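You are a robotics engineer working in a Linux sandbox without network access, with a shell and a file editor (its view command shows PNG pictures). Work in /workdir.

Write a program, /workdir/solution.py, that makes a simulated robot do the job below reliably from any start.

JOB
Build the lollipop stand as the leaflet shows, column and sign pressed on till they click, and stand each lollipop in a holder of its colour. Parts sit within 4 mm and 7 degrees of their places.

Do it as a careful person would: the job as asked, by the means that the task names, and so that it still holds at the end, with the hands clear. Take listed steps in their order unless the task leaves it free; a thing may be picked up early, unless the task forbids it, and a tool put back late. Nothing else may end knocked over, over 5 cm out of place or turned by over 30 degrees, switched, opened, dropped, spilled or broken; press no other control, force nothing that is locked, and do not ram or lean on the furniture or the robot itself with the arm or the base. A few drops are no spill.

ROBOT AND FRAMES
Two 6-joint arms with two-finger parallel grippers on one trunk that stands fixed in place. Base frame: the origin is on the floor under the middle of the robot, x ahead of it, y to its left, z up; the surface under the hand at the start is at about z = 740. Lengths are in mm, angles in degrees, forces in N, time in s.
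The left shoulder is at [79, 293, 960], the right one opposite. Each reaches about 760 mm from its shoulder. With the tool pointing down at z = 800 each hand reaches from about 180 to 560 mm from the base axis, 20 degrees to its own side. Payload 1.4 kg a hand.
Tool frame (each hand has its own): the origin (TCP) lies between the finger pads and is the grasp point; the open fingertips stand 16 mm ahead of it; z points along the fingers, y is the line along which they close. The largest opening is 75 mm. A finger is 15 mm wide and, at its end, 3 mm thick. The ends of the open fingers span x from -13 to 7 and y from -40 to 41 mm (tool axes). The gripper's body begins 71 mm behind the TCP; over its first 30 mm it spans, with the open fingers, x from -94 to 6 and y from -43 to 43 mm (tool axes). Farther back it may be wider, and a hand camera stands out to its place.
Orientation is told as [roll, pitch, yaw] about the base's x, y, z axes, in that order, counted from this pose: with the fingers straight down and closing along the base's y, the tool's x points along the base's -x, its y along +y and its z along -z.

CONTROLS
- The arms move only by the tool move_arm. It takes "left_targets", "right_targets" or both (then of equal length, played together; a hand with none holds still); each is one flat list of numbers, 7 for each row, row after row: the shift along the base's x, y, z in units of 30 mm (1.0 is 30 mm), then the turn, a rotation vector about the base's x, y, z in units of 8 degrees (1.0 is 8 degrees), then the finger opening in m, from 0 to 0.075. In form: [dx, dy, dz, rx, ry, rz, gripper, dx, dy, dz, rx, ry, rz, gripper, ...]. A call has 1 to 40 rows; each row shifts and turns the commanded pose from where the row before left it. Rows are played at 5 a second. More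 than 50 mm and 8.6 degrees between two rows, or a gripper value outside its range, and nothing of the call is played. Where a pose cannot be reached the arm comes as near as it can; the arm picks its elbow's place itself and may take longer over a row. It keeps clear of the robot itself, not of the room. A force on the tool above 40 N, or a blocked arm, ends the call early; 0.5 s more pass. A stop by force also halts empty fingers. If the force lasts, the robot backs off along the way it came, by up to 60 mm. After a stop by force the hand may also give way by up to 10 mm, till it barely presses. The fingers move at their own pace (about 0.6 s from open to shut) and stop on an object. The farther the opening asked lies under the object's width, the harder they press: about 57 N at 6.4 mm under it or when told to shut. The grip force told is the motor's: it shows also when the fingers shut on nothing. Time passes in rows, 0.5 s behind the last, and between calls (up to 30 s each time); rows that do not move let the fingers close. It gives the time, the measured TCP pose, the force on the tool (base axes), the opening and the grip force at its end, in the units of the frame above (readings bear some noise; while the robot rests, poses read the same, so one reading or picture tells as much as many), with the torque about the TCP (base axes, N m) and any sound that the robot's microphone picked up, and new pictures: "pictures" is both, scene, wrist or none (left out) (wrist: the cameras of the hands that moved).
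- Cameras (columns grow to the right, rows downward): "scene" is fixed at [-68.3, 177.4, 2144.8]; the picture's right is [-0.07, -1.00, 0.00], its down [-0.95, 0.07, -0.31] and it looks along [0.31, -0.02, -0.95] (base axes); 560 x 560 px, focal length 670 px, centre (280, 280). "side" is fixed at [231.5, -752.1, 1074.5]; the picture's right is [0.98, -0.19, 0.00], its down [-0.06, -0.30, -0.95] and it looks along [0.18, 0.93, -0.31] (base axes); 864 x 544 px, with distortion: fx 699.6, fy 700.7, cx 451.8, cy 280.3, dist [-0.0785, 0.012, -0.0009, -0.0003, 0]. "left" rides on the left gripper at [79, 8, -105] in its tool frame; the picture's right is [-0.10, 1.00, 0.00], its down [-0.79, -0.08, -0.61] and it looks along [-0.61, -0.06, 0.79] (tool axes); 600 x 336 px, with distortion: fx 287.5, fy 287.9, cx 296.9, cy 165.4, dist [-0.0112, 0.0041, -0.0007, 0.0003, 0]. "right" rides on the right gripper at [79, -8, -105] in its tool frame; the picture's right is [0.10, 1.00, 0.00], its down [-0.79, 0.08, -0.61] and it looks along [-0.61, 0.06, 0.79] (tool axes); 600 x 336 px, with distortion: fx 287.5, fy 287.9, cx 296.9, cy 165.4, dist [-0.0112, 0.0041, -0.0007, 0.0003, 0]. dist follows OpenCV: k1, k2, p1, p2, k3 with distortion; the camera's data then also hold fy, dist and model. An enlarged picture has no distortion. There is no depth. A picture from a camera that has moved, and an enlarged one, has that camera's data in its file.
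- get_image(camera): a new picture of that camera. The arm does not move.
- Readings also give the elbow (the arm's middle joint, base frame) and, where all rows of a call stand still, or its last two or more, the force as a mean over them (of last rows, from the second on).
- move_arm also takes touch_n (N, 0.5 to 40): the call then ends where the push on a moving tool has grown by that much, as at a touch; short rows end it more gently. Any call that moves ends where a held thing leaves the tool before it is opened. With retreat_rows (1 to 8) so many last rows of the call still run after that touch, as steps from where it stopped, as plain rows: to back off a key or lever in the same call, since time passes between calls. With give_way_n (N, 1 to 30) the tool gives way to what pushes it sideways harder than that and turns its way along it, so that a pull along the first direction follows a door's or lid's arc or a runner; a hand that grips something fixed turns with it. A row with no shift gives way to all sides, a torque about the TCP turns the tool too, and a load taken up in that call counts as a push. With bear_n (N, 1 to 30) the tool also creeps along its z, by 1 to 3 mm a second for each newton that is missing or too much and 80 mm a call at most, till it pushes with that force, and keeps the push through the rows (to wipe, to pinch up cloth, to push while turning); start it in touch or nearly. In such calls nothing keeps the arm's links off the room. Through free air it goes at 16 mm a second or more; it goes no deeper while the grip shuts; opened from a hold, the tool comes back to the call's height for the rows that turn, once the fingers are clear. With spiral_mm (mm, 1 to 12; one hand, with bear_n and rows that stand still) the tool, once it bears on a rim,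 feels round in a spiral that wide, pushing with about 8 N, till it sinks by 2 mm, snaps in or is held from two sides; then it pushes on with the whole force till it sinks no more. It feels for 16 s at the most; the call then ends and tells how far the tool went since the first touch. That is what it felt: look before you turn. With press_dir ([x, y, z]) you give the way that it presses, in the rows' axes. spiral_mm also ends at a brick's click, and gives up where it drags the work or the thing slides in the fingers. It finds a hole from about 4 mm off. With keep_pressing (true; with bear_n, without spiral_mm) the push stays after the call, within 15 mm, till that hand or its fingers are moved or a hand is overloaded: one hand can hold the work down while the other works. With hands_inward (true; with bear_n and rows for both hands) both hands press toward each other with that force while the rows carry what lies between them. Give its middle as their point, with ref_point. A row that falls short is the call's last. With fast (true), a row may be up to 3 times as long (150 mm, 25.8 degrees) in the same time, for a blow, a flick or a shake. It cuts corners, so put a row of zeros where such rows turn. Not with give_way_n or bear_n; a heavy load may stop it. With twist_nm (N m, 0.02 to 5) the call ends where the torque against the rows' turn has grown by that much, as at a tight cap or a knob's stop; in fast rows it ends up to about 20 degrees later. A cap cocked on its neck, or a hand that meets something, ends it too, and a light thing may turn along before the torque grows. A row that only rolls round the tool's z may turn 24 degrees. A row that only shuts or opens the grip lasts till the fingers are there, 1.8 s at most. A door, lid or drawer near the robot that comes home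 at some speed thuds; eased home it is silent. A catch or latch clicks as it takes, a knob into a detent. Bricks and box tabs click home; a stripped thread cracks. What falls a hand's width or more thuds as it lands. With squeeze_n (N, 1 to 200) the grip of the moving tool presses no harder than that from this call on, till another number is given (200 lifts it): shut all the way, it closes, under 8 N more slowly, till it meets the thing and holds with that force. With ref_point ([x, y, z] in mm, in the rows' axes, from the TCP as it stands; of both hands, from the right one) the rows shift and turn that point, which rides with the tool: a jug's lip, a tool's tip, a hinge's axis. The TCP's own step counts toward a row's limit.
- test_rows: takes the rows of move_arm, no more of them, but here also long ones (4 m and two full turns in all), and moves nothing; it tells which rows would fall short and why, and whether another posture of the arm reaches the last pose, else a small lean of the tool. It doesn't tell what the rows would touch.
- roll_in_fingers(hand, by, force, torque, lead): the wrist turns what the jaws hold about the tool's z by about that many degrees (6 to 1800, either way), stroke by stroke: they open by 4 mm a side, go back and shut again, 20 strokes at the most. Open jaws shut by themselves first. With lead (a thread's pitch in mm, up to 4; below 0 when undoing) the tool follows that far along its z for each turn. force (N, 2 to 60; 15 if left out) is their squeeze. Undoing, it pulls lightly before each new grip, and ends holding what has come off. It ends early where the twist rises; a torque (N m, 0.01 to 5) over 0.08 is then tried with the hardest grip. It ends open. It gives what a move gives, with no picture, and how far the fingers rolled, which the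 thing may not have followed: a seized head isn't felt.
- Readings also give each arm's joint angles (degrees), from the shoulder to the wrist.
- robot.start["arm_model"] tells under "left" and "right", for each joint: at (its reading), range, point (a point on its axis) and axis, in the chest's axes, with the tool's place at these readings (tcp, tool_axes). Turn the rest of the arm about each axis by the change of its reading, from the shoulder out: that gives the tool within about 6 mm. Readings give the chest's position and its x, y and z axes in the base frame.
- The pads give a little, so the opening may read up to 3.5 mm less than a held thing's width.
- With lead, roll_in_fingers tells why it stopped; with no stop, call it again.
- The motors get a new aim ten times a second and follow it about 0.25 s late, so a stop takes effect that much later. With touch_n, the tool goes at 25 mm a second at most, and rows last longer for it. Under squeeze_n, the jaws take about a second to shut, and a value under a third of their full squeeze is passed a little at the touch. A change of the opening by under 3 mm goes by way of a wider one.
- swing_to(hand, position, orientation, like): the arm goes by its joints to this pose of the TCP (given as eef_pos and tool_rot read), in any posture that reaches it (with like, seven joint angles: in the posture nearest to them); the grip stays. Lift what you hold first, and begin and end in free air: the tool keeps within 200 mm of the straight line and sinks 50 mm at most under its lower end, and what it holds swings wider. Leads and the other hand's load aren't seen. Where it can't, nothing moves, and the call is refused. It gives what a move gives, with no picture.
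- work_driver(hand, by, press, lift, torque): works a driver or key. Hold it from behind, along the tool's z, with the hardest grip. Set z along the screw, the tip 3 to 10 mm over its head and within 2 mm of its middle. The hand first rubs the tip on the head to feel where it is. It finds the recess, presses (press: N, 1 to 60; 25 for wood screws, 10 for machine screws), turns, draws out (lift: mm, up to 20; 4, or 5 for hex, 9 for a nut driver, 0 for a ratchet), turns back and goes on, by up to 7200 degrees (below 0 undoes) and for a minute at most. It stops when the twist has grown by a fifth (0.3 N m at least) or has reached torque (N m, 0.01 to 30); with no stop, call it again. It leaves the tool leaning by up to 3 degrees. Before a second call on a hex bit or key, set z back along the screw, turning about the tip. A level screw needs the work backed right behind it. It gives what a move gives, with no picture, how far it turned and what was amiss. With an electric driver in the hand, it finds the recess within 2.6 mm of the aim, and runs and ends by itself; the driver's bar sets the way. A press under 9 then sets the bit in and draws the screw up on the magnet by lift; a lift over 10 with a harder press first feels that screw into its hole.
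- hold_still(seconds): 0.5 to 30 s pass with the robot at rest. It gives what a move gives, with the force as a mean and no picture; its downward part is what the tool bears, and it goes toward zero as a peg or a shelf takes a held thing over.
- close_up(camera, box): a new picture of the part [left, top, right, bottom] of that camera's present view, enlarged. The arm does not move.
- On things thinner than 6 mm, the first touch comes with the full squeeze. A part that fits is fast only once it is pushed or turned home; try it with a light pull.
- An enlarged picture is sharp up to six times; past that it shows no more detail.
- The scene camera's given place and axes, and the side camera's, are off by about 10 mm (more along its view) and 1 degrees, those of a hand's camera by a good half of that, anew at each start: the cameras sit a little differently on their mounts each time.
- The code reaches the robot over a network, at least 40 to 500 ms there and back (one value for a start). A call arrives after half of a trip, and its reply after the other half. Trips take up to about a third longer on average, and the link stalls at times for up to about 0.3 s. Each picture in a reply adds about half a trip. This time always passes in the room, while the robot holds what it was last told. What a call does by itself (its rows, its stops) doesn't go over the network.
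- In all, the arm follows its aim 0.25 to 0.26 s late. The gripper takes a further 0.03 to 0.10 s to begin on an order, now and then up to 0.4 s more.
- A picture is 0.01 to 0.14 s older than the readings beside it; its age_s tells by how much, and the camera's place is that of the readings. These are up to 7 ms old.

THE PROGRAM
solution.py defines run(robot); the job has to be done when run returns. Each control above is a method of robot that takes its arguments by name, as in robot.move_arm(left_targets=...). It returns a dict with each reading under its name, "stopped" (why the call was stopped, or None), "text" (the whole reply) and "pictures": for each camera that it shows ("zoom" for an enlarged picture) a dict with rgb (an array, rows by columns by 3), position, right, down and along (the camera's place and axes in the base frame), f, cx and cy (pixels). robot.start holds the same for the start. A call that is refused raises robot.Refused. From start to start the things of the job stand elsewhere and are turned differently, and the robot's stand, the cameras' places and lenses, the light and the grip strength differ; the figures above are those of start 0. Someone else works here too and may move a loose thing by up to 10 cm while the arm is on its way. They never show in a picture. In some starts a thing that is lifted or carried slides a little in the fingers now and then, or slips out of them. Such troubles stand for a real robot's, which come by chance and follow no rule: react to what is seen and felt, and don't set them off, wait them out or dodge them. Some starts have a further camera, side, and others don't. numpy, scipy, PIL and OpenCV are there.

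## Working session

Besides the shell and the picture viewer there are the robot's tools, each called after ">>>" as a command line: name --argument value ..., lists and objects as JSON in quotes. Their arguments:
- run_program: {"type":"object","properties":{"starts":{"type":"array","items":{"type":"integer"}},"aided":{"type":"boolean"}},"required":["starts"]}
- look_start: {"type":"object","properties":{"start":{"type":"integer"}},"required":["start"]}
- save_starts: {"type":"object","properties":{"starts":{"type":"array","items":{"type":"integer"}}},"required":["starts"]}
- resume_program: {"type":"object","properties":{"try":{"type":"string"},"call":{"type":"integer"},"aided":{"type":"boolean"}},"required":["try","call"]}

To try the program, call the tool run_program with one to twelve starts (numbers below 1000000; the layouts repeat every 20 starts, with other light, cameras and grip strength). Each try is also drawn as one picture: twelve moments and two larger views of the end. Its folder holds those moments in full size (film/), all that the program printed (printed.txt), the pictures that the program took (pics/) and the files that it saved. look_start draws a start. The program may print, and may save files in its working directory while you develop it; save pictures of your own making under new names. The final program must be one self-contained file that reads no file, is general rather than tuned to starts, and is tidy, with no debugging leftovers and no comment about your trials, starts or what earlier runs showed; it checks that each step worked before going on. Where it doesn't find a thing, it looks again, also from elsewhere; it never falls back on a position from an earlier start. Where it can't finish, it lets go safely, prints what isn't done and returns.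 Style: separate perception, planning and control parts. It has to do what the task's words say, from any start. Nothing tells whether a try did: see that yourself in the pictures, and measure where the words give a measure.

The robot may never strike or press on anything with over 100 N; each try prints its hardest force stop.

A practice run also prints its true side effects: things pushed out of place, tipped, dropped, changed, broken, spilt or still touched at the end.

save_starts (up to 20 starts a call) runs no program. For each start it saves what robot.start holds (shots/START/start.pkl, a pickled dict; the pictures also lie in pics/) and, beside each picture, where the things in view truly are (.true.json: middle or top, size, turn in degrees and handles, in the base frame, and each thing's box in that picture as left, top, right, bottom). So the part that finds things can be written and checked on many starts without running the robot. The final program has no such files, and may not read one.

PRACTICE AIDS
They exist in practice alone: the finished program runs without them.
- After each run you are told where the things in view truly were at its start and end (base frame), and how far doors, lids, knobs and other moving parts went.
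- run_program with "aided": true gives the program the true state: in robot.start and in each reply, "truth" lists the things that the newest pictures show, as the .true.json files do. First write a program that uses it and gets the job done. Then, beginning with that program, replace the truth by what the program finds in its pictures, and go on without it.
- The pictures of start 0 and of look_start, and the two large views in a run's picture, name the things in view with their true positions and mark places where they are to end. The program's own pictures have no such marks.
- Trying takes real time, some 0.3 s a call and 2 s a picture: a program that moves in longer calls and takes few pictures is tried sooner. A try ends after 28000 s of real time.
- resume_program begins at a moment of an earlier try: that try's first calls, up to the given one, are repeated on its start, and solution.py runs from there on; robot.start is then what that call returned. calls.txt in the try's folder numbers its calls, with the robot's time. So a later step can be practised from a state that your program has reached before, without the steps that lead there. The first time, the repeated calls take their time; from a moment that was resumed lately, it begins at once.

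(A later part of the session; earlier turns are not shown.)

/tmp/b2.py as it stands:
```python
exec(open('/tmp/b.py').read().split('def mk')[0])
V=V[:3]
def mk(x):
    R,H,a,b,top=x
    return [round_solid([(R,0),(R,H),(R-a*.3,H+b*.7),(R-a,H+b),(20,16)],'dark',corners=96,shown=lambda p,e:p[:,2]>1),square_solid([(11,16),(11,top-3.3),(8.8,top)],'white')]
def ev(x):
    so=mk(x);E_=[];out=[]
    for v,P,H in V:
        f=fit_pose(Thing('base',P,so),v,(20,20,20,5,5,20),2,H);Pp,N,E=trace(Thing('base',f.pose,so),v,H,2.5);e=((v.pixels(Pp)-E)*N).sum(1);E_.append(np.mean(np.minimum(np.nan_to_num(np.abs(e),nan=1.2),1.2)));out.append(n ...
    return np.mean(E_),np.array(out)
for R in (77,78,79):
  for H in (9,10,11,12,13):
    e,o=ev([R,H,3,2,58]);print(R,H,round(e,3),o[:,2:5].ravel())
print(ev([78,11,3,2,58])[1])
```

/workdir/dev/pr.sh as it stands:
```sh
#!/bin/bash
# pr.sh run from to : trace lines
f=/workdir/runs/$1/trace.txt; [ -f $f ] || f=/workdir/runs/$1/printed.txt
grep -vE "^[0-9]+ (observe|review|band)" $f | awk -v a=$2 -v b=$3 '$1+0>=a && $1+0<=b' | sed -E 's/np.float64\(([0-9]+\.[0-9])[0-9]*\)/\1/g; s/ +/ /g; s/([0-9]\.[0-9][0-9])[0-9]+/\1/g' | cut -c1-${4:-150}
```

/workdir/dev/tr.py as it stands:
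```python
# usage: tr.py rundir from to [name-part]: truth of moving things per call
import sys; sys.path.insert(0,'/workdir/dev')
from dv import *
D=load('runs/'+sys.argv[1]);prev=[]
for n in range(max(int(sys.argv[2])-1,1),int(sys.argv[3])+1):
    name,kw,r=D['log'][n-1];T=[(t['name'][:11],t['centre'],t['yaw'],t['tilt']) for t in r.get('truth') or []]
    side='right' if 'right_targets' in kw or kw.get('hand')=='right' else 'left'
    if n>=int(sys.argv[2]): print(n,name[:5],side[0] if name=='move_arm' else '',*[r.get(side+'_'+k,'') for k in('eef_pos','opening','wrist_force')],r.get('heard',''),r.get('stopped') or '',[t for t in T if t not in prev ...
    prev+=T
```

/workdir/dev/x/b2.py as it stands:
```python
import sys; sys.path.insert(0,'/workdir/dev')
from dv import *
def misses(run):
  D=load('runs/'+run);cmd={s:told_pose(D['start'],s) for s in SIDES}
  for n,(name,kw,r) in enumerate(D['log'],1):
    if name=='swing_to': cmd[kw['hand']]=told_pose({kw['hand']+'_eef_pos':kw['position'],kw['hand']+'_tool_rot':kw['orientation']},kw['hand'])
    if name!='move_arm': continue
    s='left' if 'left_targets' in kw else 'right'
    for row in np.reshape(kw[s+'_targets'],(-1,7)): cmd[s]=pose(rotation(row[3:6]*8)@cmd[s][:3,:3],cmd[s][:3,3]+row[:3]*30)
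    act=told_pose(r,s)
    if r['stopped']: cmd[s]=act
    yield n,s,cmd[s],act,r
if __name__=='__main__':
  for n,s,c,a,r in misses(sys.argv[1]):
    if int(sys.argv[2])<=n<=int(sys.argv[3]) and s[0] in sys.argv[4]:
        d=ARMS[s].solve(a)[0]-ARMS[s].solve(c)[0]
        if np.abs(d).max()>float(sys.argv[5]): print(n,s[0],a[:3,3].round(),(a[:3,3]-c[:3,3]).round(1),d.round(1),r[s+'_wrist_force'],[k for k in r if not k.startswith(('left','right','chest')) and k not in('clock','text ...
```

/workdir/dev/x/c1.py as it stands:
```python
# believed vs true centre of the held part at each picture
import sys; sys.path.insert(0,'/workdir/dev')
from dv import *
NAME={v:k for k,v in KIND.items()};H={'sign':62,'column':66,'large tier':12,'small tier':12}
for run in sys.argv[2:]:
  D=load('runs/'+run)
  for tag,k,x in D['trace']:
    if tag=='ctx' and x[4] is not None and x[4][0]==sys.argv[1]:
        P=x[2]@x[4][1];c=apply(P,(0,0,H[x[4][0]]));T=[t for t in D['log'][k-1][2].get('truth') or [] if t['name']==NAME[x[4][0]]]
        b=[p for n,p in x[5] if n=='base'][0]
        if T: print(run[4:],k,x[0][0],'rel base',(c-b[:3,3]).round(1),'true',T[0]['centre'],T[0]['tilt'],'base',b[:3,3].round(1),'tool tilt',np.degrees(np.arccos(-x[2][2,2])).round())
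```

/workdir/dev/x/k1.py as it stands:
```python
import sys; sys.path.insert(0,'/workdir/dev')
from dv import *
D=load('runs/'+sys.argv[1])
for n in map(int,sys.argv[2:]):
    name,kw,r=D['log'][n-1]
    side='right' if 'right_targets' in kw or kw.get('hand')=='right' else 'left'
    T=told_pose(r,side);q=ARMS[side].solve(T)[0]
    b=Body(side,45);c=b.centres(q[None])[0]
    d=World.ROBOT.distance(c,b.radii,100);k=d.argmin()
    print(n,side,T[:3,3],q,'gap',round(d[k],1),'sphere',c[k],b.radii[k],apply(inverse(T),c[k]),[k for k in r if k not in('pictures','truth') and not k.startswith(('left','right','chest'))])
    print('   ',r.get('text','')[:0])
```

```bash
cd /workdir; sed -E 's/ +/ /g; s/([0-9]\.[0-9][0-9])[0-9]+/\1/g' runs/016_start34/trace.txt | grep -E "next|measure|band|SETBACK" | awk '$1>=140' | cut -c1-110 | head -44; cat dev/ov.py
```

```text
148 ==== next red [ 427.83 -211.49 752.5 ] ('large tier', 6) {'left': np.float64(0.34), 'right': np.float64(0.
151 band 0.46
151 measure red 0.9 90 [-16.51 -5.13 -1.55]
153 band 0.02
153 measure red 0.3 36 [-1.31 -0.92 0.06]
153 SETBACK the red is not where it was
161 ==== next red [ 412. -218. 751.07] ('large tier', 6) {'left': np.float64(0.47), 'right': np.float64(0.54)}
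164 band 0.33
164 measure red 0.84 90 [ 4.86 1.88 -0.16]
166 band 0.02
166 measure red 0.3 36 [-7.52 -1.4 -0.14]
166 SETBACK the red is not where it was
174 ==== next red [ 416. -216. 751.07] ('large tier', 6) {'left': np.float64(0.69), 'right': np.float64(0.76)}
177 band 0.46
177 measure red 0.88 103 [-4.59 -0.52 -0.17]
179 band 0.02
179 measure red 0.31 38 [-0.74 -0.52 -0. ]
179 SETBACK the red is not where it was
187 ==== next red [ 330. -310. 751.07] ('large tier', 6) {'left': np.float64(0.40), 'right': np.float64(0.53)}
190 band 0.15
190 measure red 0.41 13 [-12.38 -2.47 -0.04]
190 SETBACK the red is not where it was
196 ==== next red [456. -36. 751.07] ('large tier', 2) {'left': np.float64(0.69), 'right': np.float64(4.02)}
199 band 0.43
199 measure red 0.84 99 [ 1.56 3.68 -0.16]
201 band 0.20
201 measure red 0.71 90 [ 0.95 0.6 -0.14]
226 ==== next red [ 414.72 -215.21 751.07] ('large tier', 6) {'left': np.float64(0.34), 'right': np.float64(0.
229 band 0.46
229 measure red 0.76 81 [-3.5 -1.6 0.06]
231 band 0.02
231 measure red 0.29 35 [-1.2 -0.45 -0.15]
231 SETBACK the red is not where it was
239 ==== next red [ 330. -310. 751.28] ('large tier', 6) {'left': np.float64(0.47), 'right': np.float64(0.55)}
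242 band 0.06
242 measure red 0.61 20 [ 3.27 -12.79 -0.03]
242 SETBACK the red is not where it was
250 ==== next red [ 414. -216. 751.28] ('large tier', 6) {'left': np.float64(0.69), 'right': np.float64(0.76)}
252 band 0.46
252 measure red 0.89 106 [-2.99 -0.58 -0.18]
254 band 0.03
254 measure red 0.31 37 [ 1.3 -0.22 -0.03]
254 SETBACK the red is not where it was
281 ==== next red [ 412. -216. 751.28] ('large tier', 6) {'left': np.float64(0.39), 'right': np.float64(0.53)}
# usage: ov.py rundir cols n1 n2 ... : overlay the fits made after call n (as printed) ; n:k zooms
import sys; sys.path.insert(0,'/workdir/dev')
from dv import *
D=load('runs/'+sys.argv[1]);ims=[]
for a in sys.argv[3:]:
    n=int(a);m=n-1
    while not D['log'][m][2].get('pictures'): m-=1
    p=next(iter(unpack(D['log'][m][2])['pictures'].values()));im=None
    for tag,k,x in D['trace']:
        if tag=='fit' and k==n:
            v=View(p,x[1]);v.image=255*(np.clip(v.image,0,255)/255)**.7;im=draw(v,[Thing(*x[0])],1,im)
    im=p['rgb'].copy() if im is None else im
    cv2.putText(im,a,(4,16),0,.5,(255,255,0));ims.append(im)
mont(ims,int(sys.argv[2]))
```

```bash
cd /workdir; cat dev/parts/20_perception.py
```

```text
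# ======================================================================================
# Perception
# ======================================================================================

def likeness(rgb, colour):
    """How much white-balanced pixels have one of the strong colours, from about 0 to 1."""
    r, g, b = rgb[..., 0], rgb[..., 1], rgb[..., 2]
    excess = {"red": lambda: r - np.maximum(g, b) - np.abs(g - b),
              "green": lambda: 1.2 * (g - np.maximum(r, b)),
              "purple": lambda: 1.2 * np.minimum(b - g, 3 * (r - g)),
              "yellow": lambda: 1.5 * (g - b) - 1.5 * np.maximum(r - g - 0.8 * (g - b), 2 * (g - r)).clip(0),
              "printed": lambda: 1.15 * (r - g) + 0.3 * (g - b) - np.maximum(b - r, 0)}[colour]()
    return np.clip(excess / (np.maximum(np.maximum(r, g), b) + 10), 0, 1)


def sample(image, pixels, outside=0):
    """Values of an image at pixel positions (..., 2)."""
    flat = np.asarray(pixels, np.float32).reshape(-1, 2)
    padded = np.resize(flat, (-(-len(flat) // 1024), 1024, 2))
    values = cv2.remap(image, padded, None, cv2.INTER_LINEAR, borderValue=(outside,) * 4)
    values = values.reshape(-1, *image.shape[2:])[:len(flat)]
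    return values.reshape(*np.shape(pixels)[:-1], *image.shape[2:])


def camera_pose(picture):
    left, _, right = np.linalg.svd(np.c_[picture["right"], picture["down"], picture["along"]])
    return pose(left @ right, picture["position"])


class Lens:
    """The projection of a camera, from points in its own axes to pixels."""

    def __init__(self, picture):
        self.focal = np.array([picture["f"], picture.get("fy", picture["f"])])
        self.centre = np.array([picture["cx"], picture["cy"]]) - 0.5
        self.radial = np.array(picture.get("dist", (0, 0))[:2], float)
        self.size = np.array(picture["rgb"].shape[1::-1])

    def _stretch(self, flat):
        square = np.minimum((flat ** 2).sum(axis=-1, keepdims=True), 2.0)
        return 1 + square * (self.radial[0] + square * self.radial[1])

    def pixels(self, points):
        flat = points[..., :2] / np.maximum(points[..., 2:], 1.0)
        return flat * self._stretch(flat) * self.focal + self.centre

    def ray(self, pixel):
        flat = bent = (np.asarray(pixel) - self.centre) / self.focal
        for _ in range(3):
            flat = bent / self._stretch(flat)
        return unit(np.r_[flat, 1.0])

    def shows(self, pixels, border=3):
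        return ((pixels > border) & (pixels < self.size - 1 - border)).all(axis=-1)


class View:
    """A white-balanced picture with the place of its camera."""

    def __init__(self, picture, place):
        self.lens = Lens(picture)
        self.pose = place
        image = picture["rgb"].astype(np.float32)
        pixels = image[::4, ::4].reshape(-1, 3)
        grey = pixels[(pixels.min(1) > 0.72 * pixels.max(1)) & (pixels.min(1) > 50) & (pixels.max(1) < 245)]
        tint = np.median(grey / grey.mean(1, keepdims=True), axis=0) if len(grey) > 200 else np.ones(3)
        self.image = image / tint.astype(np.float32)
        self.grey = self.image.mean(axis=2)
        self._masks = {}

    @property
    def eye(self):
        return self.pose[:3, 3]

    def pixels(self, points):
        return self.lens.pixels(apply(inverse(self.pose), points))

    def on_plane(self, pixel, height):
        ray = self.pose[:3, :3] @ self.lens.ray(pixel)
        return self.eye + ray * (height - self.eye[2]) / min(ray[2], -1e-3)

    def scale(self, point):
        """Pixels to the millimetre at a point."""
        return self.lens.focal[0] / max(apply(inverse(self.pose), point)[2], 1.0)

    def mask(self, colour):
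        if colour not in self._masks:
            self._masks[colour] = np.clip((likeness(self.image, colour) - 0.2) / 0.2, 0, 1)
        return self._masks[colour]


# ---- Fitting a model to the edges in a picture ---------------------------------------

def outline(thing, solid, view, spacing):
    """Points on a solid's outline (in the thing's axes) and their outward normals in the picture."""
    pixels = view.pixels(apply(thing.pose, solid.points))
    first = cv2.convexHull(pixels.astype(np.float32), returnPoints=False)[:, 0]
    second = np.roll(first, -1)
    sides = pixels[second] - pixels[first]
    lengths = np.linalg.norm(sides, axis=1) + 1e-9
    ends = np.r_[0, np.cumsum(lengths)]
    spacing = max(spacing, ends[-1] / 400)
    marks = np.arange(spacing / 2, ends[-1], spacing)
    k = np.searchsorted(ends, marks) - 1
    depths = np.maximum(apply(inverse(view.pose) @ thing.pose, solid.points)[:, 2], 1.0)
    share = (marks - ends[k]) / lengths[k]
    share = share / depths[second[k]] / (share / depths[second[k]] + (1 - share) / depths[first[k]])
    points = solid.points[first[k]] * (1 - share[:, None]) + solid.points[second[k]] * share[:, None]
    return points, np.c_[sides[k, 1], -sides[k, 0]] / lengths[k, None]


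def visible_outline(thing, solid, view, others, spacing=4):
    points, normals = outline(thing, solid, view, spacing)
    placed = apply(thing.pose, points)
    keep = view.lens.shows(view.pixels(placed))
    if solid.shown:
        keep &= solid.shown(points, apply(inverse(thing.pose), view.eye))
    for other in [thing, *others]:
        if keep.any():
            keep[keep] = ~other.hides(placed[keep], view.eye, skip=solid if other is thing else None)
    return points[keep], normals[keep]


def nearest_edges(view, pixels, normals, colour, reach):
    """Along each normal, the offset of the likeliest edge of a solid of that colour (or NaN)."""
    offsets = np.arange(-np.ceil(reach) - 5, np.ceil(reach) + 5.1, 0.5)
    across = np.c_[-normals[:, 1], normals[:, 0]]
    lines = pixels[:, None] + offsets[None, :, None] * normals[:, None]
    lines = np.clip([lines + side * across[:, None] for side in (-1, 0, 1)], 0, view.lens.size - 1)
    profiles = sample(view.image, lines).mean(axis=0)
    slopes = 2 * np.linalg.norm(gaussian_filter1d(profiles, 1.5, axis=1, order=1), axis=2)
    smooth = gaussian_filter1d(profiles, 1.0, axis=1)
    inside, outside = np.roll(smooth, 4, axis=1), np.roll(smooth, -4, axis=1)
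    contrast = slopes / (smooth.max(axis=2) + 25)
    if colour in ("white", "dark"):
        neutral = inside.min(axis=2) + 12 > 0.72 * inside.max(axis=2)
        brighter = inside.mean(axis=2) > outside.mean(axis=2)
        merit = np.sqrt(contrast) * neutral * (np.where(brighter, 1, 0.7) if colour == "white" else ~brighter)
    else:
        step = likeness(inside, colour) - likeness(outside, colour)
        merit = np.sqrt(contrast) * np.where(step > 0.12, np.sqrt(np.abs(step)), 0)
    peaks = (slopes >= np.roll(slopes, 1, axis=1)) & (slopes > np.roll(slopes, -1, axis=1)) & (contrast > 0.022)
    merit = merit * peaks * (np.abs(offsets) <= reach) * np.exp(-0.7 * (offsets / reach) ** 2)
    best, rows = np.clip(merit.argmax(axis=1), 1, len(offsets) - 2), np.arange(len(pixels))
    before, peak, after = (slopes[rows, best + k] for k in (-1, 0, 1))
    fraction = 0.5 * (before - after) / np.minimum(before - 2 * peak + after, -1e-6)
    return np.where(merit[rows, best] > 0, offsets[best] + 0.5 * fraction, np.nan)


def trace(thing, view, others, reach):
    """Outline points of a thing (base frame), with their normals and the edge found for each."""
    traced = [np.zeros((0, 7))]
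    for solid in (solid for solid in thing.solids if solid.colour):
        points, normals = visible_outline(thing, solid, view, others)
        if len(points):
            points = apply(thing.pose, points)
            pixels = view.pixels(points)
            offsets = nearest_edges(view, pixels, normals, solid.colour, reach)
            traced.append(np.c_[points, normals, pixels + offsets[:, None] * normals])
    traced = np.vstack(traced)
    return traced[:, :3], traced[:, 3:5], traced[:, 5:]


class Fit:
    """A fitted pose, its covariance in its own axes, and the share of the outline that was seen."""

    def __init__(self, place, covariance=None, support=0.0, count=0):
        self.pose = place
        self.covariance = covariance
        self.support = support
        self.count = count
        self.merit = support * count ** 0.25


def fit_pose(thing, view, spread, reach=4.0, others=()):
    """Move a thing till its outline lies on the picture's edges.

    spread: how far it may shift along and turn about the base's axes.
    reach: how many mm off the outline may be at first.
    """
    start = current = thing.pose
    axes = np.kron(np.eye(2), start[:3, :3])
    prior = axes.T @ np.diag(1 / np.square(spread, dtype=float)) @ axes
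    widest = np.clip(reach * view.scale(thing.middle), 3, 40)
    for window in [*np.geomspace(widest, 2.5, 2 + int(np.log2(widest / 2.5) * 1.3)), 2.5]:
        points, normals, edges = trace(Thing(thing.kind, current, thing.solids), view, others, window)
        found = ~np.isnan(edges[:, 0])
        if found.sum() < 12:
            return Fit(start)
        local, normals, edges = apply(inverse(current), points[found]), normals[found], edges[found]

        def misfit(place):
            return ((view.pixels(apply(place, local)) - edges) * normals).sum(axis=1)

        for _ in range(3):
            errors = misfit(current)
            slopes = np.array([misfit(nudged(current, step)) - errors for step in np.eye(6) * 0.01]).T * 100
            weights = 0.25 / (1 + (errors / max(window / 4, 0.7)) ** 2)
            information = (slopes.T * weights) @ slopes + prior
            pull = slopes.T @ (weights * errors) + prior @ difference(start, current)
            current = nudged(current, -np.linalg.solve(information, pull))
    close = int((np.abs(misfit(current)) < 1.3).sum())
    return Fit(current, np.linalg.inv(information), close / len(points), close)


def best_fit(candidates, view, spread, reach=4.0, others=()):
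    fits = [fit_pose(candidate, view, spread, reach, others) for candidate in candidates]
    return max(fits, key=lambda fit: fit.merit)


def search_fit(candidates, view, spread, reach=4.0, others=()):
    """The best fit of a thing on the table; while it is poor, fits are begun anew from all around it."""
    kind, best = candidates[0].kind, best_fit(candidates, view, spread, reach, others)
    for _ in range(3):
        if best.support > 0.88:
            break
        place = best.pose
        around = [shift(*offset) @ place for offset in rings([(2.5 * reach, 0)], 6)]
        turned = [pose(rotation(angle * UP) @ place[:3, :3], place[:3, 3]) for angle in (12, -12, 28, -28, 45)]
        other = best_fit([Thing(kind, each) for each in around + turned], view, spread, reach, others)
        if other.merit < 1.03 * best.merit:
            break
        best = other
    return best


def band_fit(view, lollipop, way, reach):
    """A lollipop's pose, shifted along a way till its white band lies on the picture's, and how plainly that shows."""
    ring = rings([(1, 0)], 72)
    facing = ring @ apply(inverse(lollipop.pose), view.eye)
    ring = ring[facing > 0.68 * facing.max()]
    heights = np.array([-1, -1, 1, 1]) * BAND_HALF_WIDTH + np.array([-1, 1, 1, -1]) * 0.8
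    points = ring * np.sqrt(WRAPPER_RADIUS ** 2 - heights ** 2)[:, None, None] + heights[:, None, None] * UP
    shifts = np.arange(-reach, reach, 0.1)
    pixels = view.pixels(apply(lollipop.pose, points) + shifts[:, None, None, None] * way)
    colours = likeness(sample(view.image, pixels), lollipop.kind)
    steps = np.clip(colours[:, ::2] - colours[:, 1::2], -0.2, 0.5).mean(axis=2)
    scores = gaussian_filter1d(steps.mean(axis=1) + steps.min(axis=1), 3) / 2
    return shift(*shifts[scores.argmax()] * way) @ lollipop.pose, scores.max()


def stick_fit(view, tool, held, spread):
    """A held lollipop's pose with its stick turned onto the picture's, and how plainly the stick ends.

    Tries sticks within spread degrees of the one held for edges along their sides and at their end,
    and for having no colour.
    """
    light = cv2.GaussianBlur(np.log(view.image + 25), (0, 0), max(0.6, 0.2 * view.scale(tool[:3, 3])))
    tint = np.clip(np.ptp(light, axis=2) - 0.2, 0, 0.25)
    start = np.array([stick_angle(held), np.degrees(np.arcsin(-held[1, 2]))])
    centre, steps, counts = start, np.array([1.0, 0.5]), (int(spread), int(1.6 * spread))
    for _ in range(2):
        grid = centre + steps * np.stack(np.meshgrid(*[np.arange(-n, n + 1) for n in counts]), -1).reshape(-1, 2)
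        poses = tool @ held_lollipop(held[:3, 3], grid[:, 0]) @ turn("x", grid[:, 1])
        way = -poses[:, None, :3, 2]
        tips = poses[:, None, :3, 3] + STICK_REACH * way
        sideways = unit(np.cross(way, tips - view.eye))
        rim = unit(np.cross(sideways, way))

        def step(first, second):
            values = sample(light, np.clip(view.pixels(np.array([first, second])), 0, view.lens.size - 1))
            return np.sqrt(np.linalg.norm(values[0] - values[1], axis=-1).clip(0, 0.6))

        def flanks(distances):
            axis = tips + np.array(distances)[:, None] * way
            sides = np.array([step(axis + k * (STICK_RADIUS - 0.6) * sideways,
                                   axis + k * (STICK_RADIUS + 0.6) * sideways) for k in (1, -1)])
            return (sides.mean(axis=0) + sides.min(axis=0)).mean(axis=1) / 2

        slant = np.radians([-50, -25, 0, 25, 50])[:, None]
        outward = np.cos(slant) * rim * np.sign((rim * (view.eye - tips)).sum(-1))[..., None] + np.sin(slant) * sideways
        end = tips + (STICK_RADIUS - 0.3) * outward - 0.4 * way
        ending = step(end - 1.3 * way, end + 1.3 * way).mean(axis=1)
        ending += flanks([-1.5, -3, -4.5, -6]) - flanks([4, 5.5, 7, 8.5])
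        ending -= 6 * sample(tint, view.pixels(tips - np.arange(1.5, 12, 1.5)[:, None] * way)).mean(axis=1)
        ending *= view.lens.shows(view.pixels(tips[:, 0] + 4 * way[:, 0]), 1)
        scores = 3 * flanks(np.arange(-52, -6, 3)) + ending - 0.05 * np.abs(grid[:, 0] - start[0]).clip(0, 5)
        best = scores.argmax()
        centre, steps, counts = grid[best], steps / 4, (5, 4)
    trace_log("stick", scores[best] - ending[best])
    return poses[best], ending[best]


def held_lollipop_fit(view, tool, load, spread):
    """The pose of a lollipop in the fingers, from its band and its stick, and whether both show."""
    place = tool @ load.pose
    way = unit(np.cross(tool[:3, 1], place[:3, 3] - view.eye))
    for reach, angles in ((14, spread), (4, 5), (2, 2)):
        place, band = band_fit(view, Thing(load.kind, place), way, reach)
        place, ending = stick_fit(view, tool, inverse(tool) @ place, angles)
    held = inverse(tool) @ place
    trace_log("!ball", held[:3, 3], "stick", stick_angle(held), held[1, 2] * 57.3, band, ending)
    return place, band > 0.12 and ending > 0.25


def stick_in_holder(view, mouth, colour):
    """Whether a stick covers the far side of a holder's rim, and leaves its near side in full colour."""
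    toward = unit((view.eye - mouth) * (1, 1, 0))
    across = np.cross(UP, toward)

    def least_colour(radius, angles, depths):
        ring = radius * (np.outer(np.cos(np.radians(angles)), toward) + np.outer(np.sin(np.radians(angles)), across))
        values = np.mean([likeness(sample(view.image, view.pixels(mouth + ring - depth * UP)), colour)
                          for depth in depths], axis=0)
        values = gaussian_filter1d(values, 1.0)
        return values.min() / max(values.max(), 0.2)

    near, far = least_colour(7.5, np.arange(-48, 49, 4), (1, 2.5, 4)), least_colour(6, np.arange(112, 249, 5), (0,))
    trace_log("!mouth", near, far)
    return near > 0.45 and far < 0.35


def ball_cover(view, lollipop):
    """How much of a standing lollipop's ball, upright or leaning a little, shows its colour in a picture."""
    centres = apply(lollipop.pose, rings([(0, 0), (3.5, 0), (7, 0)], 8))
    disc = rings([(radius, 0) for radius in (3, 6, 8.5, 10.5)], 12) @ swung(np.eye(4), view.eye - centres[0])[:3, :3].T
    return sample(view.mask(lollipop.kind), view.pixels(centres[:, None] + disc)).mean(axis=1).max()


# ---- Finding things on the table -----------------------------------------------------

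class Plan:
    """A picture resampled on a level plane, as a map with x along its rows and y along its columns."""

    CELL, BORDER = 2.0, 96.0

    def __init__(self, view, height, region):
        self.view = view
        xs, ys = np.meshgrid(*(np.arange(low - self.BORDER, high + self.BORDER, self.CELL) for low, high in region),
                             indexing="ij")
        self.places = np.stack([xs, ys, np.full(xs.shape, height)], axis=-1)
        self.within = ((self.places[..., :2] >= np.min(region, 1)) & (self.places[..., :2] <= np.max(region, 1))).all(-1)
        self.pixels = view.pixels(self.places)

    def of(self, image):
        cell = self.CELL * self.view.scale(self.view.on_plane(self.view.lens.size / 2, TABLE_HEIGHT))
        return sample(cv2.GaussianBlur(image, (0, 0), max(0.3, 0.4 * cell)), self.pixels)

    def around(self, values, inner, outer):
        """Mean of a map over a ring round each cell."""
        steps = np.arange(-(outer // self.CELL), outer // self.CELL + 1) * self.CELL
        radii = np.hypot(*np.meshgrid(steps, steps))
        ring = ((radii >= inner) & (radii <= outer)).astype(np.float32)
        return cv2.filter2D(values, -1, ring / ring.sum(), borderType=cv2.BORDER_CONSTANT)

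    def at_offset(self, values, offset):
        return np.roll(values, np.round(-np.asarray(offset) / self.CELL).astype(int), axis=(0, 1))

    def peaks(self, score, floor, apart):
        """(cell, xy) of the local maxima over floor, the best first."""
        tops = (score == maximum_filter(score, int(apart / self.CELL) * 2 + 1)) & (score > floor) & self.within
        cells = sorted(map(tuple, np.argwhere(tops)), key=lambda cell: -score[cell])
        return [(cell, self.places[cell][:2]) for cell in cells]


def find_base(view, table, region):
    """A dark disc with a bright post, on a lighter table."""
    plan = Plan(view, table + 12, region)
    light = np.log(plan.of(view.grey) + 10)
    ways = rings([(1, 0)], 24)[:, :2]
    rim = np.mean([np.clip(plan.at_offset(light, 90 * way) - plan.at_offset(light, 68 * way), -0.25, 0.25)
                   for way in ways], axis=0)
    for cell, xy in plan.peaks(rim, 0.12, 60)[:4]:
        top = sample(view.grey, view.pixels(rings([(r, table + 52) for r in (0, 7, 14)], 8, xy)))
        disc = plan.around(light, 40, 66)[cell]
        even = plan.around(light ** 2, 40, 66)[cell] - disc ** 2 < 0.3 ** 2
        if even and np.log(np.percentile(top, 80) + 10) > disc + 0.35:
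            return Thing("base", resting_pose("base", xy, 0, table))
    return None


def find_tier(kind, view, height, region):
    """The ring of coloured holders of a tier whose foot is at that height: [(score, thing)]."""
    plan = Plan(view, height + 15, region)
    spots = {}
    for colour in {colour for colour, _ in HOLDERS[kind]}:
        mask = plan.of(view.mask(colour))
        spots[colour] = np.clip(plan.around(mask, 0, 7) - 1.5 * plan.around(mask, 13, 19), 0, 0.6) / 0.6
    yaws = np.arange(0, 90, 3.0)
    scores = np.array([np.mean([plan.at_offset(spots[colour], apply(turn("z", yaw), (*centre, 0))[:2])
                                for colour, centre in HOLDERS[kind]], axis=0) for yaw in yaws])
    best = scores.max(axis=0)
    return [(best[cell], Thing(kind, resting_pose(kind, xy, yaws[scores[:, cell[0], cell[1]].argmax()], height)))
            for cell, xy in plan.peaks(best, 0.5 if kind == "large tier" else 0.6, 40)]


def silhouette(thing, view, corner, shape, colours):
    """Where a thing shows those colours, in a window of the picture."""
    canvas = np.zeros(shape, np.float32)
    for solid in sorted(thing.solids, key=lambda s: -np.linalg.norm(apply(thing.pose, s.centre) - view.eye)):
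        hull = cv2.convexHull(np.round((view.pixels(apply(thing.pose, solid.points)) - corner) * 8).astype(np.int32))
        cv2.fillConvexPoly(canvas, hull, float(solid.colour in colours), shift=3)
    return canvas


def find_tall_part(kind, view, table, region):
    """The column or the sign, standing or lying, from the shape of its patch of colour: [(score, thing)]."""
    colours = ("yellow",) if kind == "column" else ("red", "yellow")
    mask = (view.mask("yellow" if kind == "column" else "printed") > 0.3).astype(np.uint8)
    size = int(8 * view.scale(view.on_plane(view.lens.size / 2, table))) | 1
    mask = cv2.morphologyEx(mask, cv2.MORPH_CLOSE, cv2.getStructuringElement(cv2.MORPH_ELLIPSE, (size, size)))
    count, labels, boxes, centres = cv2.connectedComponentsWithStats(mask)
    found = []
    for label in range(1, count):
        spot = view.on_plane(centres[label], table + 45)
        area = boxes[label, 4] / view.scale(spot) ** 2
        if not (800 < area < 16000 and all(low < v < high for v, (low, high) in zip(spot, region))):
            continue
        border = int(60 * view.scale(spot))
        corner = np.maximum(boxes[label, :2] - border, 0)
        window = np.s_[corner[1]:boxes[label, 1] + boxes[label, 3] + border,
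                       corner[0]:boxes[label, 0] + boxes[label, 2] + border]
        patch = (labels[window] == label).astype(np.float32)
        if kind == "sign" and (view.mask("red")[window] * patch).sum() < 0.4 * patch.sum():
            continue
        options = []
        for lying, heading in [(False, a) for a in range(0, 90, 10)] + [(True, a) for a in range(0, 360, 10)]:
            level = table + (17 if lying else 60)
            xy = view.on_plane(centres[label], level)
            for _ in range(3):
                guess = Thing(kind, resting_pose(kind, xy, heading, table, lying))
                drawn = silhouette(guess, view, corner, patch.shape, colours)
                moments = cv2.moments(drawn)
                middle = corner + np.array([moments["m10"], moments["m01"]]) / max(moments["m00"], 1)
                xy = xy + view.on_plane(centres[label], level) - view.on_plane(middle, level)
            options.append(((drawn * patch).sum() / np.maximum(drawn, patch).sum() - 0.06 * lying, guess))
        found.append(max(options, key=lambda option: option[0]))
    return [(score, thing) for score, thing in found if score > 0.55]


def stick_heading(view, xy, table):
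    """The heading of a lying lollipop with its ball at xy, and how plainly its stick shows."""
    headings = np.arange(0, 360, 1.5)
    poses = shift(xy[0], xy[1], 0) @ turn("z", headings) @ resting_pose("red", (0, 0), 0, table)
    points = apply(poses, [(0, 0, -along) for along in np.arange(27, 78, 2.5)])
    sideways = 4.8 * unit(np.cross(points - view.eye, poses[:, None, :3, 2]))
    light = cv2.GaussianBlur(view.image.min(axis=2), (0, 0), max(0.4, 0.6 * view.scale(poses[0, :3, 3])))
    middle, left, right = (sample(light, view.pixels(points + k * sideways)) for k in (0, 1, -1))
    ridges = (middle - (left + right) / 2 - np.abs(left - right) / 4) / (middle + 10)
    scores = gaussian_filter1d(np.clip(ridges, -0.05, 0.16).mean(axis=1), 1.0, mode="wrap")
    return headings[scores.argmax()], scores.max()


def find_lollipops(colour, view, table, region):
    """Lollipops lying at that height, each a ball of colour with a bright stick: [(score, thing)]."""
    plan = Plan(view, table + BALL_RADIUS, region)
    mask = plan.of(view.mask(colour))
    fill, beside = plan.around(mask, 0, 13), plan.around(mask, 20, 26)
    found = []
    for cell, xy in plan.peaks(np.where(beside < 0.3, fill, 0), 0.42, 14):
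        heading, plainness = stick_heading(view, xy, table)
        if plainness > 0.02 and all(np.linalg.norm(other.position[:2] - xy) > 20 for _, other in found):
            score = fill[cell] - beside[cell] + 4 * min(plainness, 0.1)
            found.append((score, Thing(colour, resting_pose(colour, xy, heading, table))))
    return found


def find_leaflet(view, base):
    """The leaflet's easel behind the base, as an obstacle: a bright sheet leaning back."""
    width, back, top = 210, 149, 257
    sheet = np.array([(0, -width, 0), (0, width, 0), (back, width, top), (back, -width, top)], float)
    shares = np.linspace(0.08, 0.92, 10)[:, None]
    rim = np.vstack([a + shares * (b - a) for a, b in zip(sheet, np.roll(sheet, -1, axis=0))])
    inward = np.repeat(unit(np.roll(sheet, -2, axis=0) - np.roll(sheet, -1, axis=0)), len(shares), axis=0)
    paper = cv2.GaussianBlur(np.log(view.image[..., :2].mean(axis=2) + 10), (0, 0), 0.8)
    centre, steps = np.array([base.position[0] + 210, base.position[1], 0]), np.array([9, 9, 3.0])
    for counts in ((13, 26, 13), (4, 4, 4)):
        grid = centre + steps * np.stack(np.meshgrid(*[np.arange(-n, n + 1) for n in counts]), -1).reshape(-1, 3)
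        poses = turn("z", grid[:, 2])
        poses[:, :3, 3] = np.c_[grid[:, :2], np.full(len(grid), base.position[2])]
        inside, outside = (sample(paper, view.pixels(apply(poses, rim + k * inward)), np.nan) for k in (6, -6))
        scores = np.nan_to_num(np.clip(inside - outside, -0.1, 0.12)).mean(axis=1)
        centre, steps = grid[scores.argmax()], steps / 4
    easel = Solid([*sheet, (230, -width, 0), (230, width, 0)])
    return Thing("leaflet", poses[scores.argmax()], [easel], doubt=8.0)


def find_things(view, table, region, kinds, known=()):
    """Things of those kinds that rest on the table within region ((x from, to), (y from, to)), the best first.

    What belongs to the known things, or lies behind them, is left out.
    """
    found = []
    for kind in sorted(kinds, key=lambda kind: kind in LOLLIPOPS):
        finder = find_tier if kind in HOLDERS else find_lollipops if kind in LOLLIPOPS else find_tall_part
        for score, thing in sorted(finder(kind, view, table, region), key=lambda option: -option[0]):
            middle = thing.middle[None]
            taken = [*known, *(other for _, other in found if other.kind in PARTS)]
            if not any(other.distance(middle, np.zeros(1), 20)[0] < 5 or other.hides(middle, view.eye)[0]
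                       for other in taken):
                found.append((score, thing))
                if kind in PARTS:
                    break
    trace_log("found", [(t.kind, round(float(s), 2), t.position) for s, t in found])
    return [thing for _, thing in found]


def mosaic(wide, tiles, factor):
    """A picture enlarged by factor, with close-ups laid over their parts of it."""
    size = np.array(wide["rgb"].shape[1::-1]) * factor
    big = {**wide, **{key: wide[key] * factor for key in ("f", "cx", "cy")}}
    big["rgb"] = cv2.resize(wide["rgb"], tuple(size), interpolation=cv2.INTER_CUBIC)
    for tile in tiles:
        scale = big["f"] / tile["f"]
        corner = np.array([big["cx"] - scale * tile["cx"], big["cy"] - scale * tile["cy"]]) + (scale - 1) / 2
        cv2.warpAffine(tile["rgb"], np.c_[np.eye(2) * scale, corner], tuple(size), big["rgb"],
                       borderMode=cv2.BORDER_TRANSPARENT)
    return big
```

```bash
cd /workdir; python dev/ov.py 016_start34 2 151 153 190 242; python - <<'E'
import cv2
a=cv2.imread('/workdir/view/a.png');import os;os.system('cd /workdir; python dev/ov.py 016_start37 2 231 408');b=cv2.imread('/workdir/view/a.png')
import numpy as np
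cv2.imwrite('/workdir/view/a.png',np.vstack([a,b]))
E
sed -E 's/ +/ /g; s/([0-9]\.[0-9][0-9])[0-9]+/\1/g' runs/016_start37/trace.txt | grep -E "next|measure|band|SETBACK" | awk '($1>=222 && $1<=242)||($1>400&&$1<409)' | cut -c1-110 | head -24
```

```text
228 ==== next red [ 393.67 -350.07 752.4 ] ('large tier', 4) {'left': np.float64(0.13), 'right': np.float64(0.
231 band 0.16
231 measure red 0.28 15 [-6.95 -5.59 0.28]
231 SETBACK the red is not where it was
240 ==== next red [ 348. -276. 752.69] ('large tier', 4) {'left': np.float64(0.25), 'right': np.float64(0.26)}
242 band 0.21
242 measure red 0.2 15 [-5.36 -3.31 0.01]
242 SETBACK the red is not where it was
405 ==== next green [ 479.85 -456.12 752.58] ('large tier', 7) {'left': np.float64(1.89), 'right': np.float64(
408 band 0.18
408 measure green 0.15 8 [-8.23 -4.16 0.09]
408 SETBACK the green is not where it was
```

View /workdir/view/a.png

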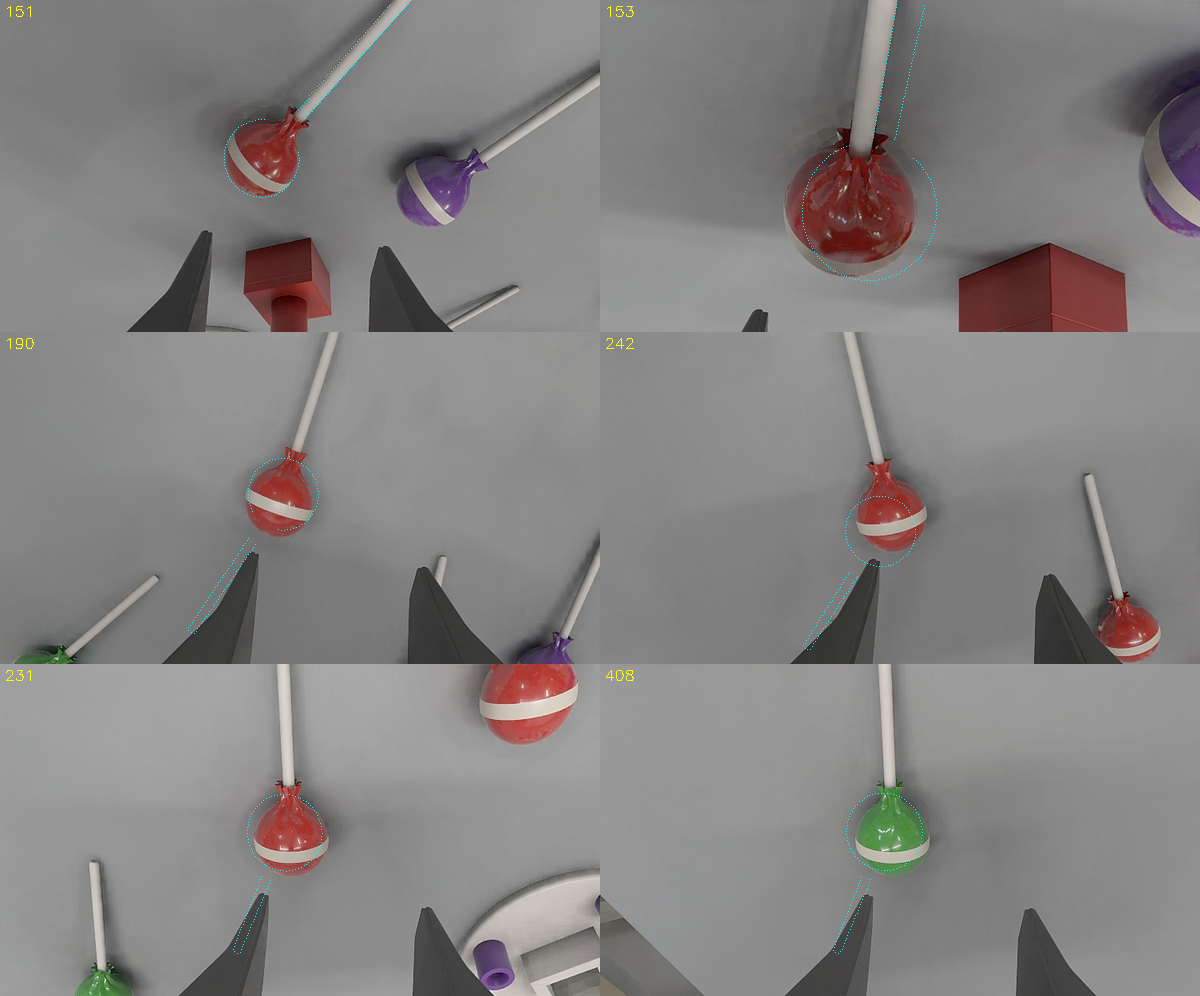

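```bash
cd /workdir; dev/pr.sh 016_start21 508 523 200 | tail -5; python dev/x/k1.py 016_start21 522 | head -1 | cut -c1-200; python dev/tr.py 016_start21 517 522 | cut -c1-120; dev/pr.sh 016_start37 285 317 200 | grep -E "next|settle|SETB"; python dev/x/k1.py 016_start37 294 316 | grep -v "^  " | cut -c1-200; echo; dev/pr.sh 016_start37 140 180 130 | head -50
```

```text
511 ==== next purple [ 300.65 -107.46 752.5 ] ('small tier', 1) {'left': 0.2, 'right': 2.0}
514 measure purple 0.91 82 [ 1.73 -1.96 -0.9 ]
516 measure purple 0.85 106 [ 1.62 0.19 -0.12]
522 settle [2.02 1.77 1.99 1.81 1.81] [ 0.11 0.98 0.85 -2.61 0.33 -0.38]
522 SETBACK the left arm does not get to its pose
522 left [ 295.  -118.2  760.8] [-54.66  67.05 -38.12  62.58  -4.49 -58.04] gap 7.1 sphere [ 216.1  -112.64  883.31] 23.0 [  88.    8. -116.] ['stopped', 'text', 'clock']
517 move_ l [296.8, -121.4, 783.6] 44.5 [-4.8, 5.6, 0.7]   []
518 move_ l [295.3, -117.9, 761.1] 44.6 [-0.1, 1.3, 2.3]   []
519 move_ l [295.2, -118.2, 760.9] 44.6 [2.1, -1.9, 3.5]   []
520 move_ l [294.7, -118.4, 761.1] 44.6 [-1.1, 1.8, 3.3]   []
521 move_ l [295.1, -118.2, 760.9] 44.6 [0.1, -0.5, 4.3]   []
522 move_ l [295.0, -118.2, 760.8] 44.6 [-4.9, 5.9, 4.8]   []
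294 settle [2.37 2.31 2.07 1.81 1.7 ] [ 0.06 0.37 -0.17 -2.62 0.29 -0.13]
294 SETBACK the right arm does not get to its pose
305 ==== next red [ 344. -276. 752.58] ('large tier', 4) {'left': 0.2, 'right': 0.2}
316 settle [2.62 2.2 2.02 1.98 1.82] [-0.03 0.75 -0.09 -2.69 -0.02 -0.55]
316 SETBACK the right arm does not get to its pose
294 right [ 325.5 -280.9  755.9] [ 3.67 28.63 35.73 24.79  1.34 -2.33] gap 28.3 sphere [ 237.3  -300.86  870.29] 23.0 [  88.   -8. -116.] ['stopped', 'text', 'clock']
316 right [ 325.2 -281.3  755.3] [ 3.34 25.   41.37 17.69  1.76 -2.45] gap 18.2 sphere [ 227.21 -302.34  861.22] 23.0 [  88.   -8. -116.] ['stopped', 'text', 'clock']

141 ball [-5.07 0.03 9.61] stick 17.04 1.5 0.25 0.78
141 stand large tier 0.93 82
152 settle [3.69 1.48 2.38 5.21 4.7 3.59 2.03 5.24 3.09 2.14 2.66 1.2 ]
153 dip [-0.34 0.31 1.61]
154 down [-1.05 -0.88 10.45]
156 ball [-5.07 0.03 9.61] stick 17.29 1.62 0.25 0.88
156 stand large tier 0.97 89
158 settle [2.01 2.78 0.51]
159 dip [-0.93 -1.52 1.84]
160 down [ 0.18 1.26 10.14]
162 ball [-4.99 0.03 9.67] stick 17.79 1.0 0.26 1.20
162 stand large tier 0.99 101
169 settle [2.36 5.55 3.72 2.35 2.62 4.51 2.24 0.47]
170 dip [-1.78 -0.83 1.23]
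171 down [-0.72 0.87 10.22]
173 ball [-4.99 0.03 9.67] stick 17.79 1.13 0.26 1.14
173 stand large tier 1.0 95
176 settle [1.73 1.37 1.63 1. ]
177 dip [-2.66 -0.87 1.41]
178 down [-1.98 0.98 10.13]
179 SETBACK the red lollipop does not go into its holder
```

```bash
cd /workdir; dev/pr.sh 016_start22 660 722 150 | head -70
```

```text
663 settle [1.66 1.41 0.41]
664 closed 44.3 [76.65 -2.3 68.59 1. ]
666 held 0.96 242 [ 0.15 -0.25 0.14 -0.22 -0.02 0.6 ]
668 held 0.92 233 [-0.27 0.34 -0.09 0.18 0.16 0.39]
669 stand small tier 0.92 222
669 stand column 1.0 44
671 held 0.94 236 [ 0.37 -0.32 -0.59 -0.1 -0.12 0.82]
671 settle [2.06]
673 held 0.92 233 [ 0.01 0.15 0. 0.1 -0.05 0.8 ]
673 stand small tier 0.0 0
673 stand column 0.0 0
677 settle [2.31 2.13 0.9 0.82]
678 engage [0.29 0.75 6.11]
680 held 0.92 233 [-0.06 -0.02 -0.03 -0.02 0.03 -0.23]
680 stand small tier 0.0 0
680 stand column 0.0 0
688 settle [2.3 1.38 1.87 1.29 1.22 1.53 1.76 1.14]
689 engage [ 2.1 -0.85 5.79]
691 held 0.9 230 [ 0.04 0.06 0.02 0.03 -0.01 -0.3 ]
691 stand small tier 0.0 0
691 stand column 0.0 0
692 settle [0.76]
693 engage [ 1.17 -1.42 5.67]
695 held 0.91 229 [-0.02 0.08 -0.04 0.06 0.01 0.67]
695 stand small tier 0.0 0
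695 stand column 0.0 0
698 settle [1.6 1.34 0.76]
699 engage [0.97 1.67 7.56]
701 held 0.92 232 [ 0.08 -0.13 0.03 -0.07 -0.05 -0.34]
701 stand small tier 0.0 0
701 stand column 0.0 0
706 settle [1.44 2.57 1.65 1.83 0.53]
707 engage [ 1.52 -1.84 5.37]
709 held 0.9 231 [-0.1 0.16 0. 0.07 0.07 0.63]
709 stand small tier 0.0 0
709 stand column 0.0 0
715 settle [3.58 3.17 1.52 1.64 1.17 0.52]
716 engage [2.29 0.16 5.53]
716 SETBACK the sign does not go onto its post
718 held 0.91 233 [-0.01 0.02 -0.01 0.03 -0. -0.14]
718 SETBACK there is no clear way for the arm
719 held 0.91 232 [ 0.06 -0.01 0.01 -0.01 -0.03 -0.21]
719 SETBACK there is no clear way for the arm
720 held 0.91 231 [-0.02 0.05 -0.01 0.02 0.02 -0.16]
720 SETBACK there is no clear way for the arm
721 held 0.92 232 [ 0.01 0. 0. 0.01 -0.01 -0.13]
721 SETBACK there is no clear way for the arm
722 held 0.92 231 [ 0.08 -0.02 0. 0. -0.04 -0.18]
```

```bash
cd /workdir; python dev/ov.py 016_start22 2 669 673 709 722; cp view/a.png view/b.png; python dev/ov.py 016_start37 2 141 156; python - <<'E'
import cv2,numpy as np
cv2.imwrite('/workdir/view/a.png',np.vstack([cv2.imread('/workdir/view/b.png'),cv2.imread('/workdir/view/a.png')]))
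E
python dev/tr.py 016_start22 673 681 | cut -c1-220; python dev/tr.py 016_start37 151 160 | cut -c1-200; python dev/x/b2.py 016_start37 141 160 lr 0 | cut -c1-120 | head -20; python dev/x/c1.py sign 016_start22 | tail -8 | cut -c1-200
```

```text
673 close       []
674 move_ r [485.3, 115.0, 1015.0] 44.3 [-8.3, -9.2, -6.2]   [('stand sign', [483.0, 121.0, 975.0], 177.0, 1)]
675 move_ r [487.8, 113.7, 1018.2] 44.3 [-6.2, -6.6, -5.8]   [('stand sign', [484.0, 121.0, 978.0], 177.0, 0)]
676 move_ r [485.9, 115.2, 1018.1] 44.3 [-3.9, -3.9, -3.7]   []
677 move_ r [486.6, 114.1, 1017.8] 44.3 [-0.8, -0.6, -1.1]   [('stand sign', [484.0, 121.0, 977.0], 177.0, 0)]
678 move_ r [485.8, 114.8, 1010.7] 44.3 [3.9, 2.5, 0.9]   [('stand sign', [484.0, 121.0, 970.0], 177.0, 0)]
679 move_ r [487.2, 114.7, 1026.4] 44.3 [-8.1, -7.9, -4.6]   [('cherry loll', [485.0, 197.0, 808.0], -106.0, 6), ('stand sign', [484.0, 122.0, 987.0], 177.0, 0)]
680 close       []
681 move_ r [486.6, 113.2, 1016.8] 44.3 [1.7, 1.8, 1.1]   [('stand sign', [483.0, 120.0, 976.0], 177.0, 1)]
151 move_ l [506.7, 16.5, 873.5] 24.3 [-7.1, 3.4, -2.3]   [('cherry loll', [505.0, 20.0, 836.0], -121.0, 2)]
152 move_ l [504.8, 17.5, 872.8] 24.3 [3.8, -3.1, -0.7]   [('cherry loll', [503.0, 21.0, 835.0], -121.0, 2)]
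153 move_ l [503.3, 18.6, 864.0] 24.3 [10.5, -7.0, 2.0]   [('cherry loll', [502.0, 22.0, 826.0], -121.0, 2)]
154 move_ l [502.0, 17.6, 862.8] 24.3 [-1.8, 1.4, 4.2]   [('cherry loll', [501.0, 22.0, 826.0], -121.0, 2)]
155 move_ l [502.2, 20.0, 876.3] 24.3 [-12.5, 8.1, -2.5]   [('cherry loll', [501.0, 23.0, 840.0], -121.0, 2)]
156 close       [('cherry loll', [501.0, 22.0, 841.0], -121.0, 2)]
157 move_ l [502.6, 19.8, 872.8] 24.3 [-11.1, 7.4, -1.4]   [('cherry loll', [501.0, 23.0, 836.0], -121.0, 2)]
158 move_ l [504.3, 19.5, 874.8] 24.3 [-6.8, 3.8, -2.5]   [('cherry loll', [502.0, 22.0, 838.0], -121.0, 2)]
159 move_ l [503.0, 18.0, 864.1] 24.3 [4.1, -3.2, -0.7]   [('cherry loll', [502.0, 23.0, 826.0], -121.0, 2)]
160 move_ l [504.0, 20.5, 862.4] 24.3 [-8.3, 4.4, 2.5]   [('cherry loll', [503.0, 23.0, 826.0], -121.0, 3)]
142 l [503.  17. 874.] [ 1.8 -1.1  8.6] [ 0.  -0.6 -0.8  0.4 -0.  -0. ] [3.4, -1.7, 1.6] []
143 l [503.  19. 872.] [-0.1 -1.6  5.9] [-0.1 -0.3 -0.7  0.6 -0.  -0.3] [-1.3, 0.6, -0.3] []
144 l [506.  16. 879.] [-0.   0.5  0.8] [ 0.   1.  -2.1  1.7  0.1 -0.1] [-8.3, 5.1, -2.1] []
145 l [501.  19. 873.] [ 2.5 -2.5  9. ] [-0.1  0.  -2.   1.1  0.1  0. ] [3.8, -1.9, 0.8] []
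146 l [507.  17. 877.] [-0.8  0.1  1.3] [-0.1  0.5 -1.3  1.2  0.1 -0. ] [0.6, -0.4, -0.4] []
147 l [503.  17. 875.] [ 2.8 -1.6  9.1] [ 0.  -0.4 -1.3  0.6  0.1 -0.2] [0.9, -1.0, 0.4] []
148 l [502.  19. 870.] [-0.3 -2.   6.2] [-0.1 -0.2 -0.9  0.7 -0.1 -0.1] [-7.7, 5.5, -1.0] []
149 l [506.  16. 877.] [-2.4 -1.  -0.8] [-0.2  0.8 -1.5  1.4 -0.1 -0.2] [-1.3, 1.2, -0.8] []
150 l [504.  18. 873.] [ 0.5 -2.4  6.8] [-0.2 -0.  -1.4  0.9 -0.1 -0.2] [-9.5, 6.3, -2.3] []
151 l [507.  16. 874.] [-2.1 -0.8 -4.6] [-0.2  0.8 -0.6  0.6 -0.1 -0.2] [-7.1, 3.4, -2.3] []
152 l [505.  18. 873.] [ 0.  -1.  -5.7] [-0.1  0.7 -0.  -0.3 -0.1 -0.3] [3.8, -3.1, -0.7] []
153 l [503.  19. 864.] [-0.9  0.9 -2.7] [-0.   0.7 -0.7  0.7  0.2 -0.2] [10.5, -7.0, 2.0] []
154 l [502.  18. 863.] [-0.  -0.5 14.7] [ 0.  -1.4 -0.7  1.2 -0.2  0.1] [-1.8, 1.4, 4.2] []
155 l [502.  20. 876.] [-1.7  0.5  4.3] [-0.1 -1.1  1.2 -0.3  0.4 -0.4] [-12.5, 8.1, -2.5] []
157 l [503.  20. 873.] [-1.6 -1.2  5.2] [-0.2 -0.7  0.1  0.3  0.1 -0.4] [-11.1, 7.4, -1.4] []
158 l [504.  20. 875.] [-3.3  0.2 -2.9] [-0.1  0.3  0.1  0.6 -0.1 -0.4] [-6.8, 3.8, -2.5] []
159 l [503.  18. 864.] [-1.5 -0.2 -2.6] [ 0.   0.3  0.   0.2 -0.4 -0.3] [4.1, -3.2, -0.7] []
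160 l [504.  20. 862.] [-0.7 -2.6 16.5] [-0.2 -1.4 -1.1  1.5 -0.2 -0.3] [-8.3, 4.4, 2.5] []
start22 709 r rel base [ -1.    0.5 246.8] true [483.0, 120.0, 986.0] 0 base [481.5 132.2 740.1] tool tilt 51.0
start22 718 r rel base [  1.8  -1.5 241. ] true [484.0, 120.0, 980.0] 1 base [481.5 132.2 740.1] tool tilt 52.0
start22 719 r rel base [  2.   -1.4 241.2] true [484.0, 120.0, 980.0] 1 base [481.5 132.2 740.1] tool tilt 52.0
start22 720 r rel base [  2.1  -1.4 241.3] true [484.0, 120.0, 980.0] 1 base [481.5 132.2 740.1] tool tilt 52.0
start22 721 r rel base [  2.1  -1.3 241.4] true [485.0, 120.0, 981.0] 1 base [481.5 132.2 740.1] tool tilt 52.0
start22 722 r rel base [  2.2  -1.3 241.4] true [485.0, 120.0, 981.0] 1 base [481.5 132.2 740.1] tool tilt 52.0
start22 723 r rel base [  2.2  -1.2 241.6] true [485.0, 120.0, 981.0] 1 base [481.5 132.2 740.1] tool tilt 52.0
start22 724 r rel base [  2.3  -1.2 241.5] true [485.0, 120.0, 981.0] 1 base [481.5 132.2 740.1] tool tilt 52.0
```

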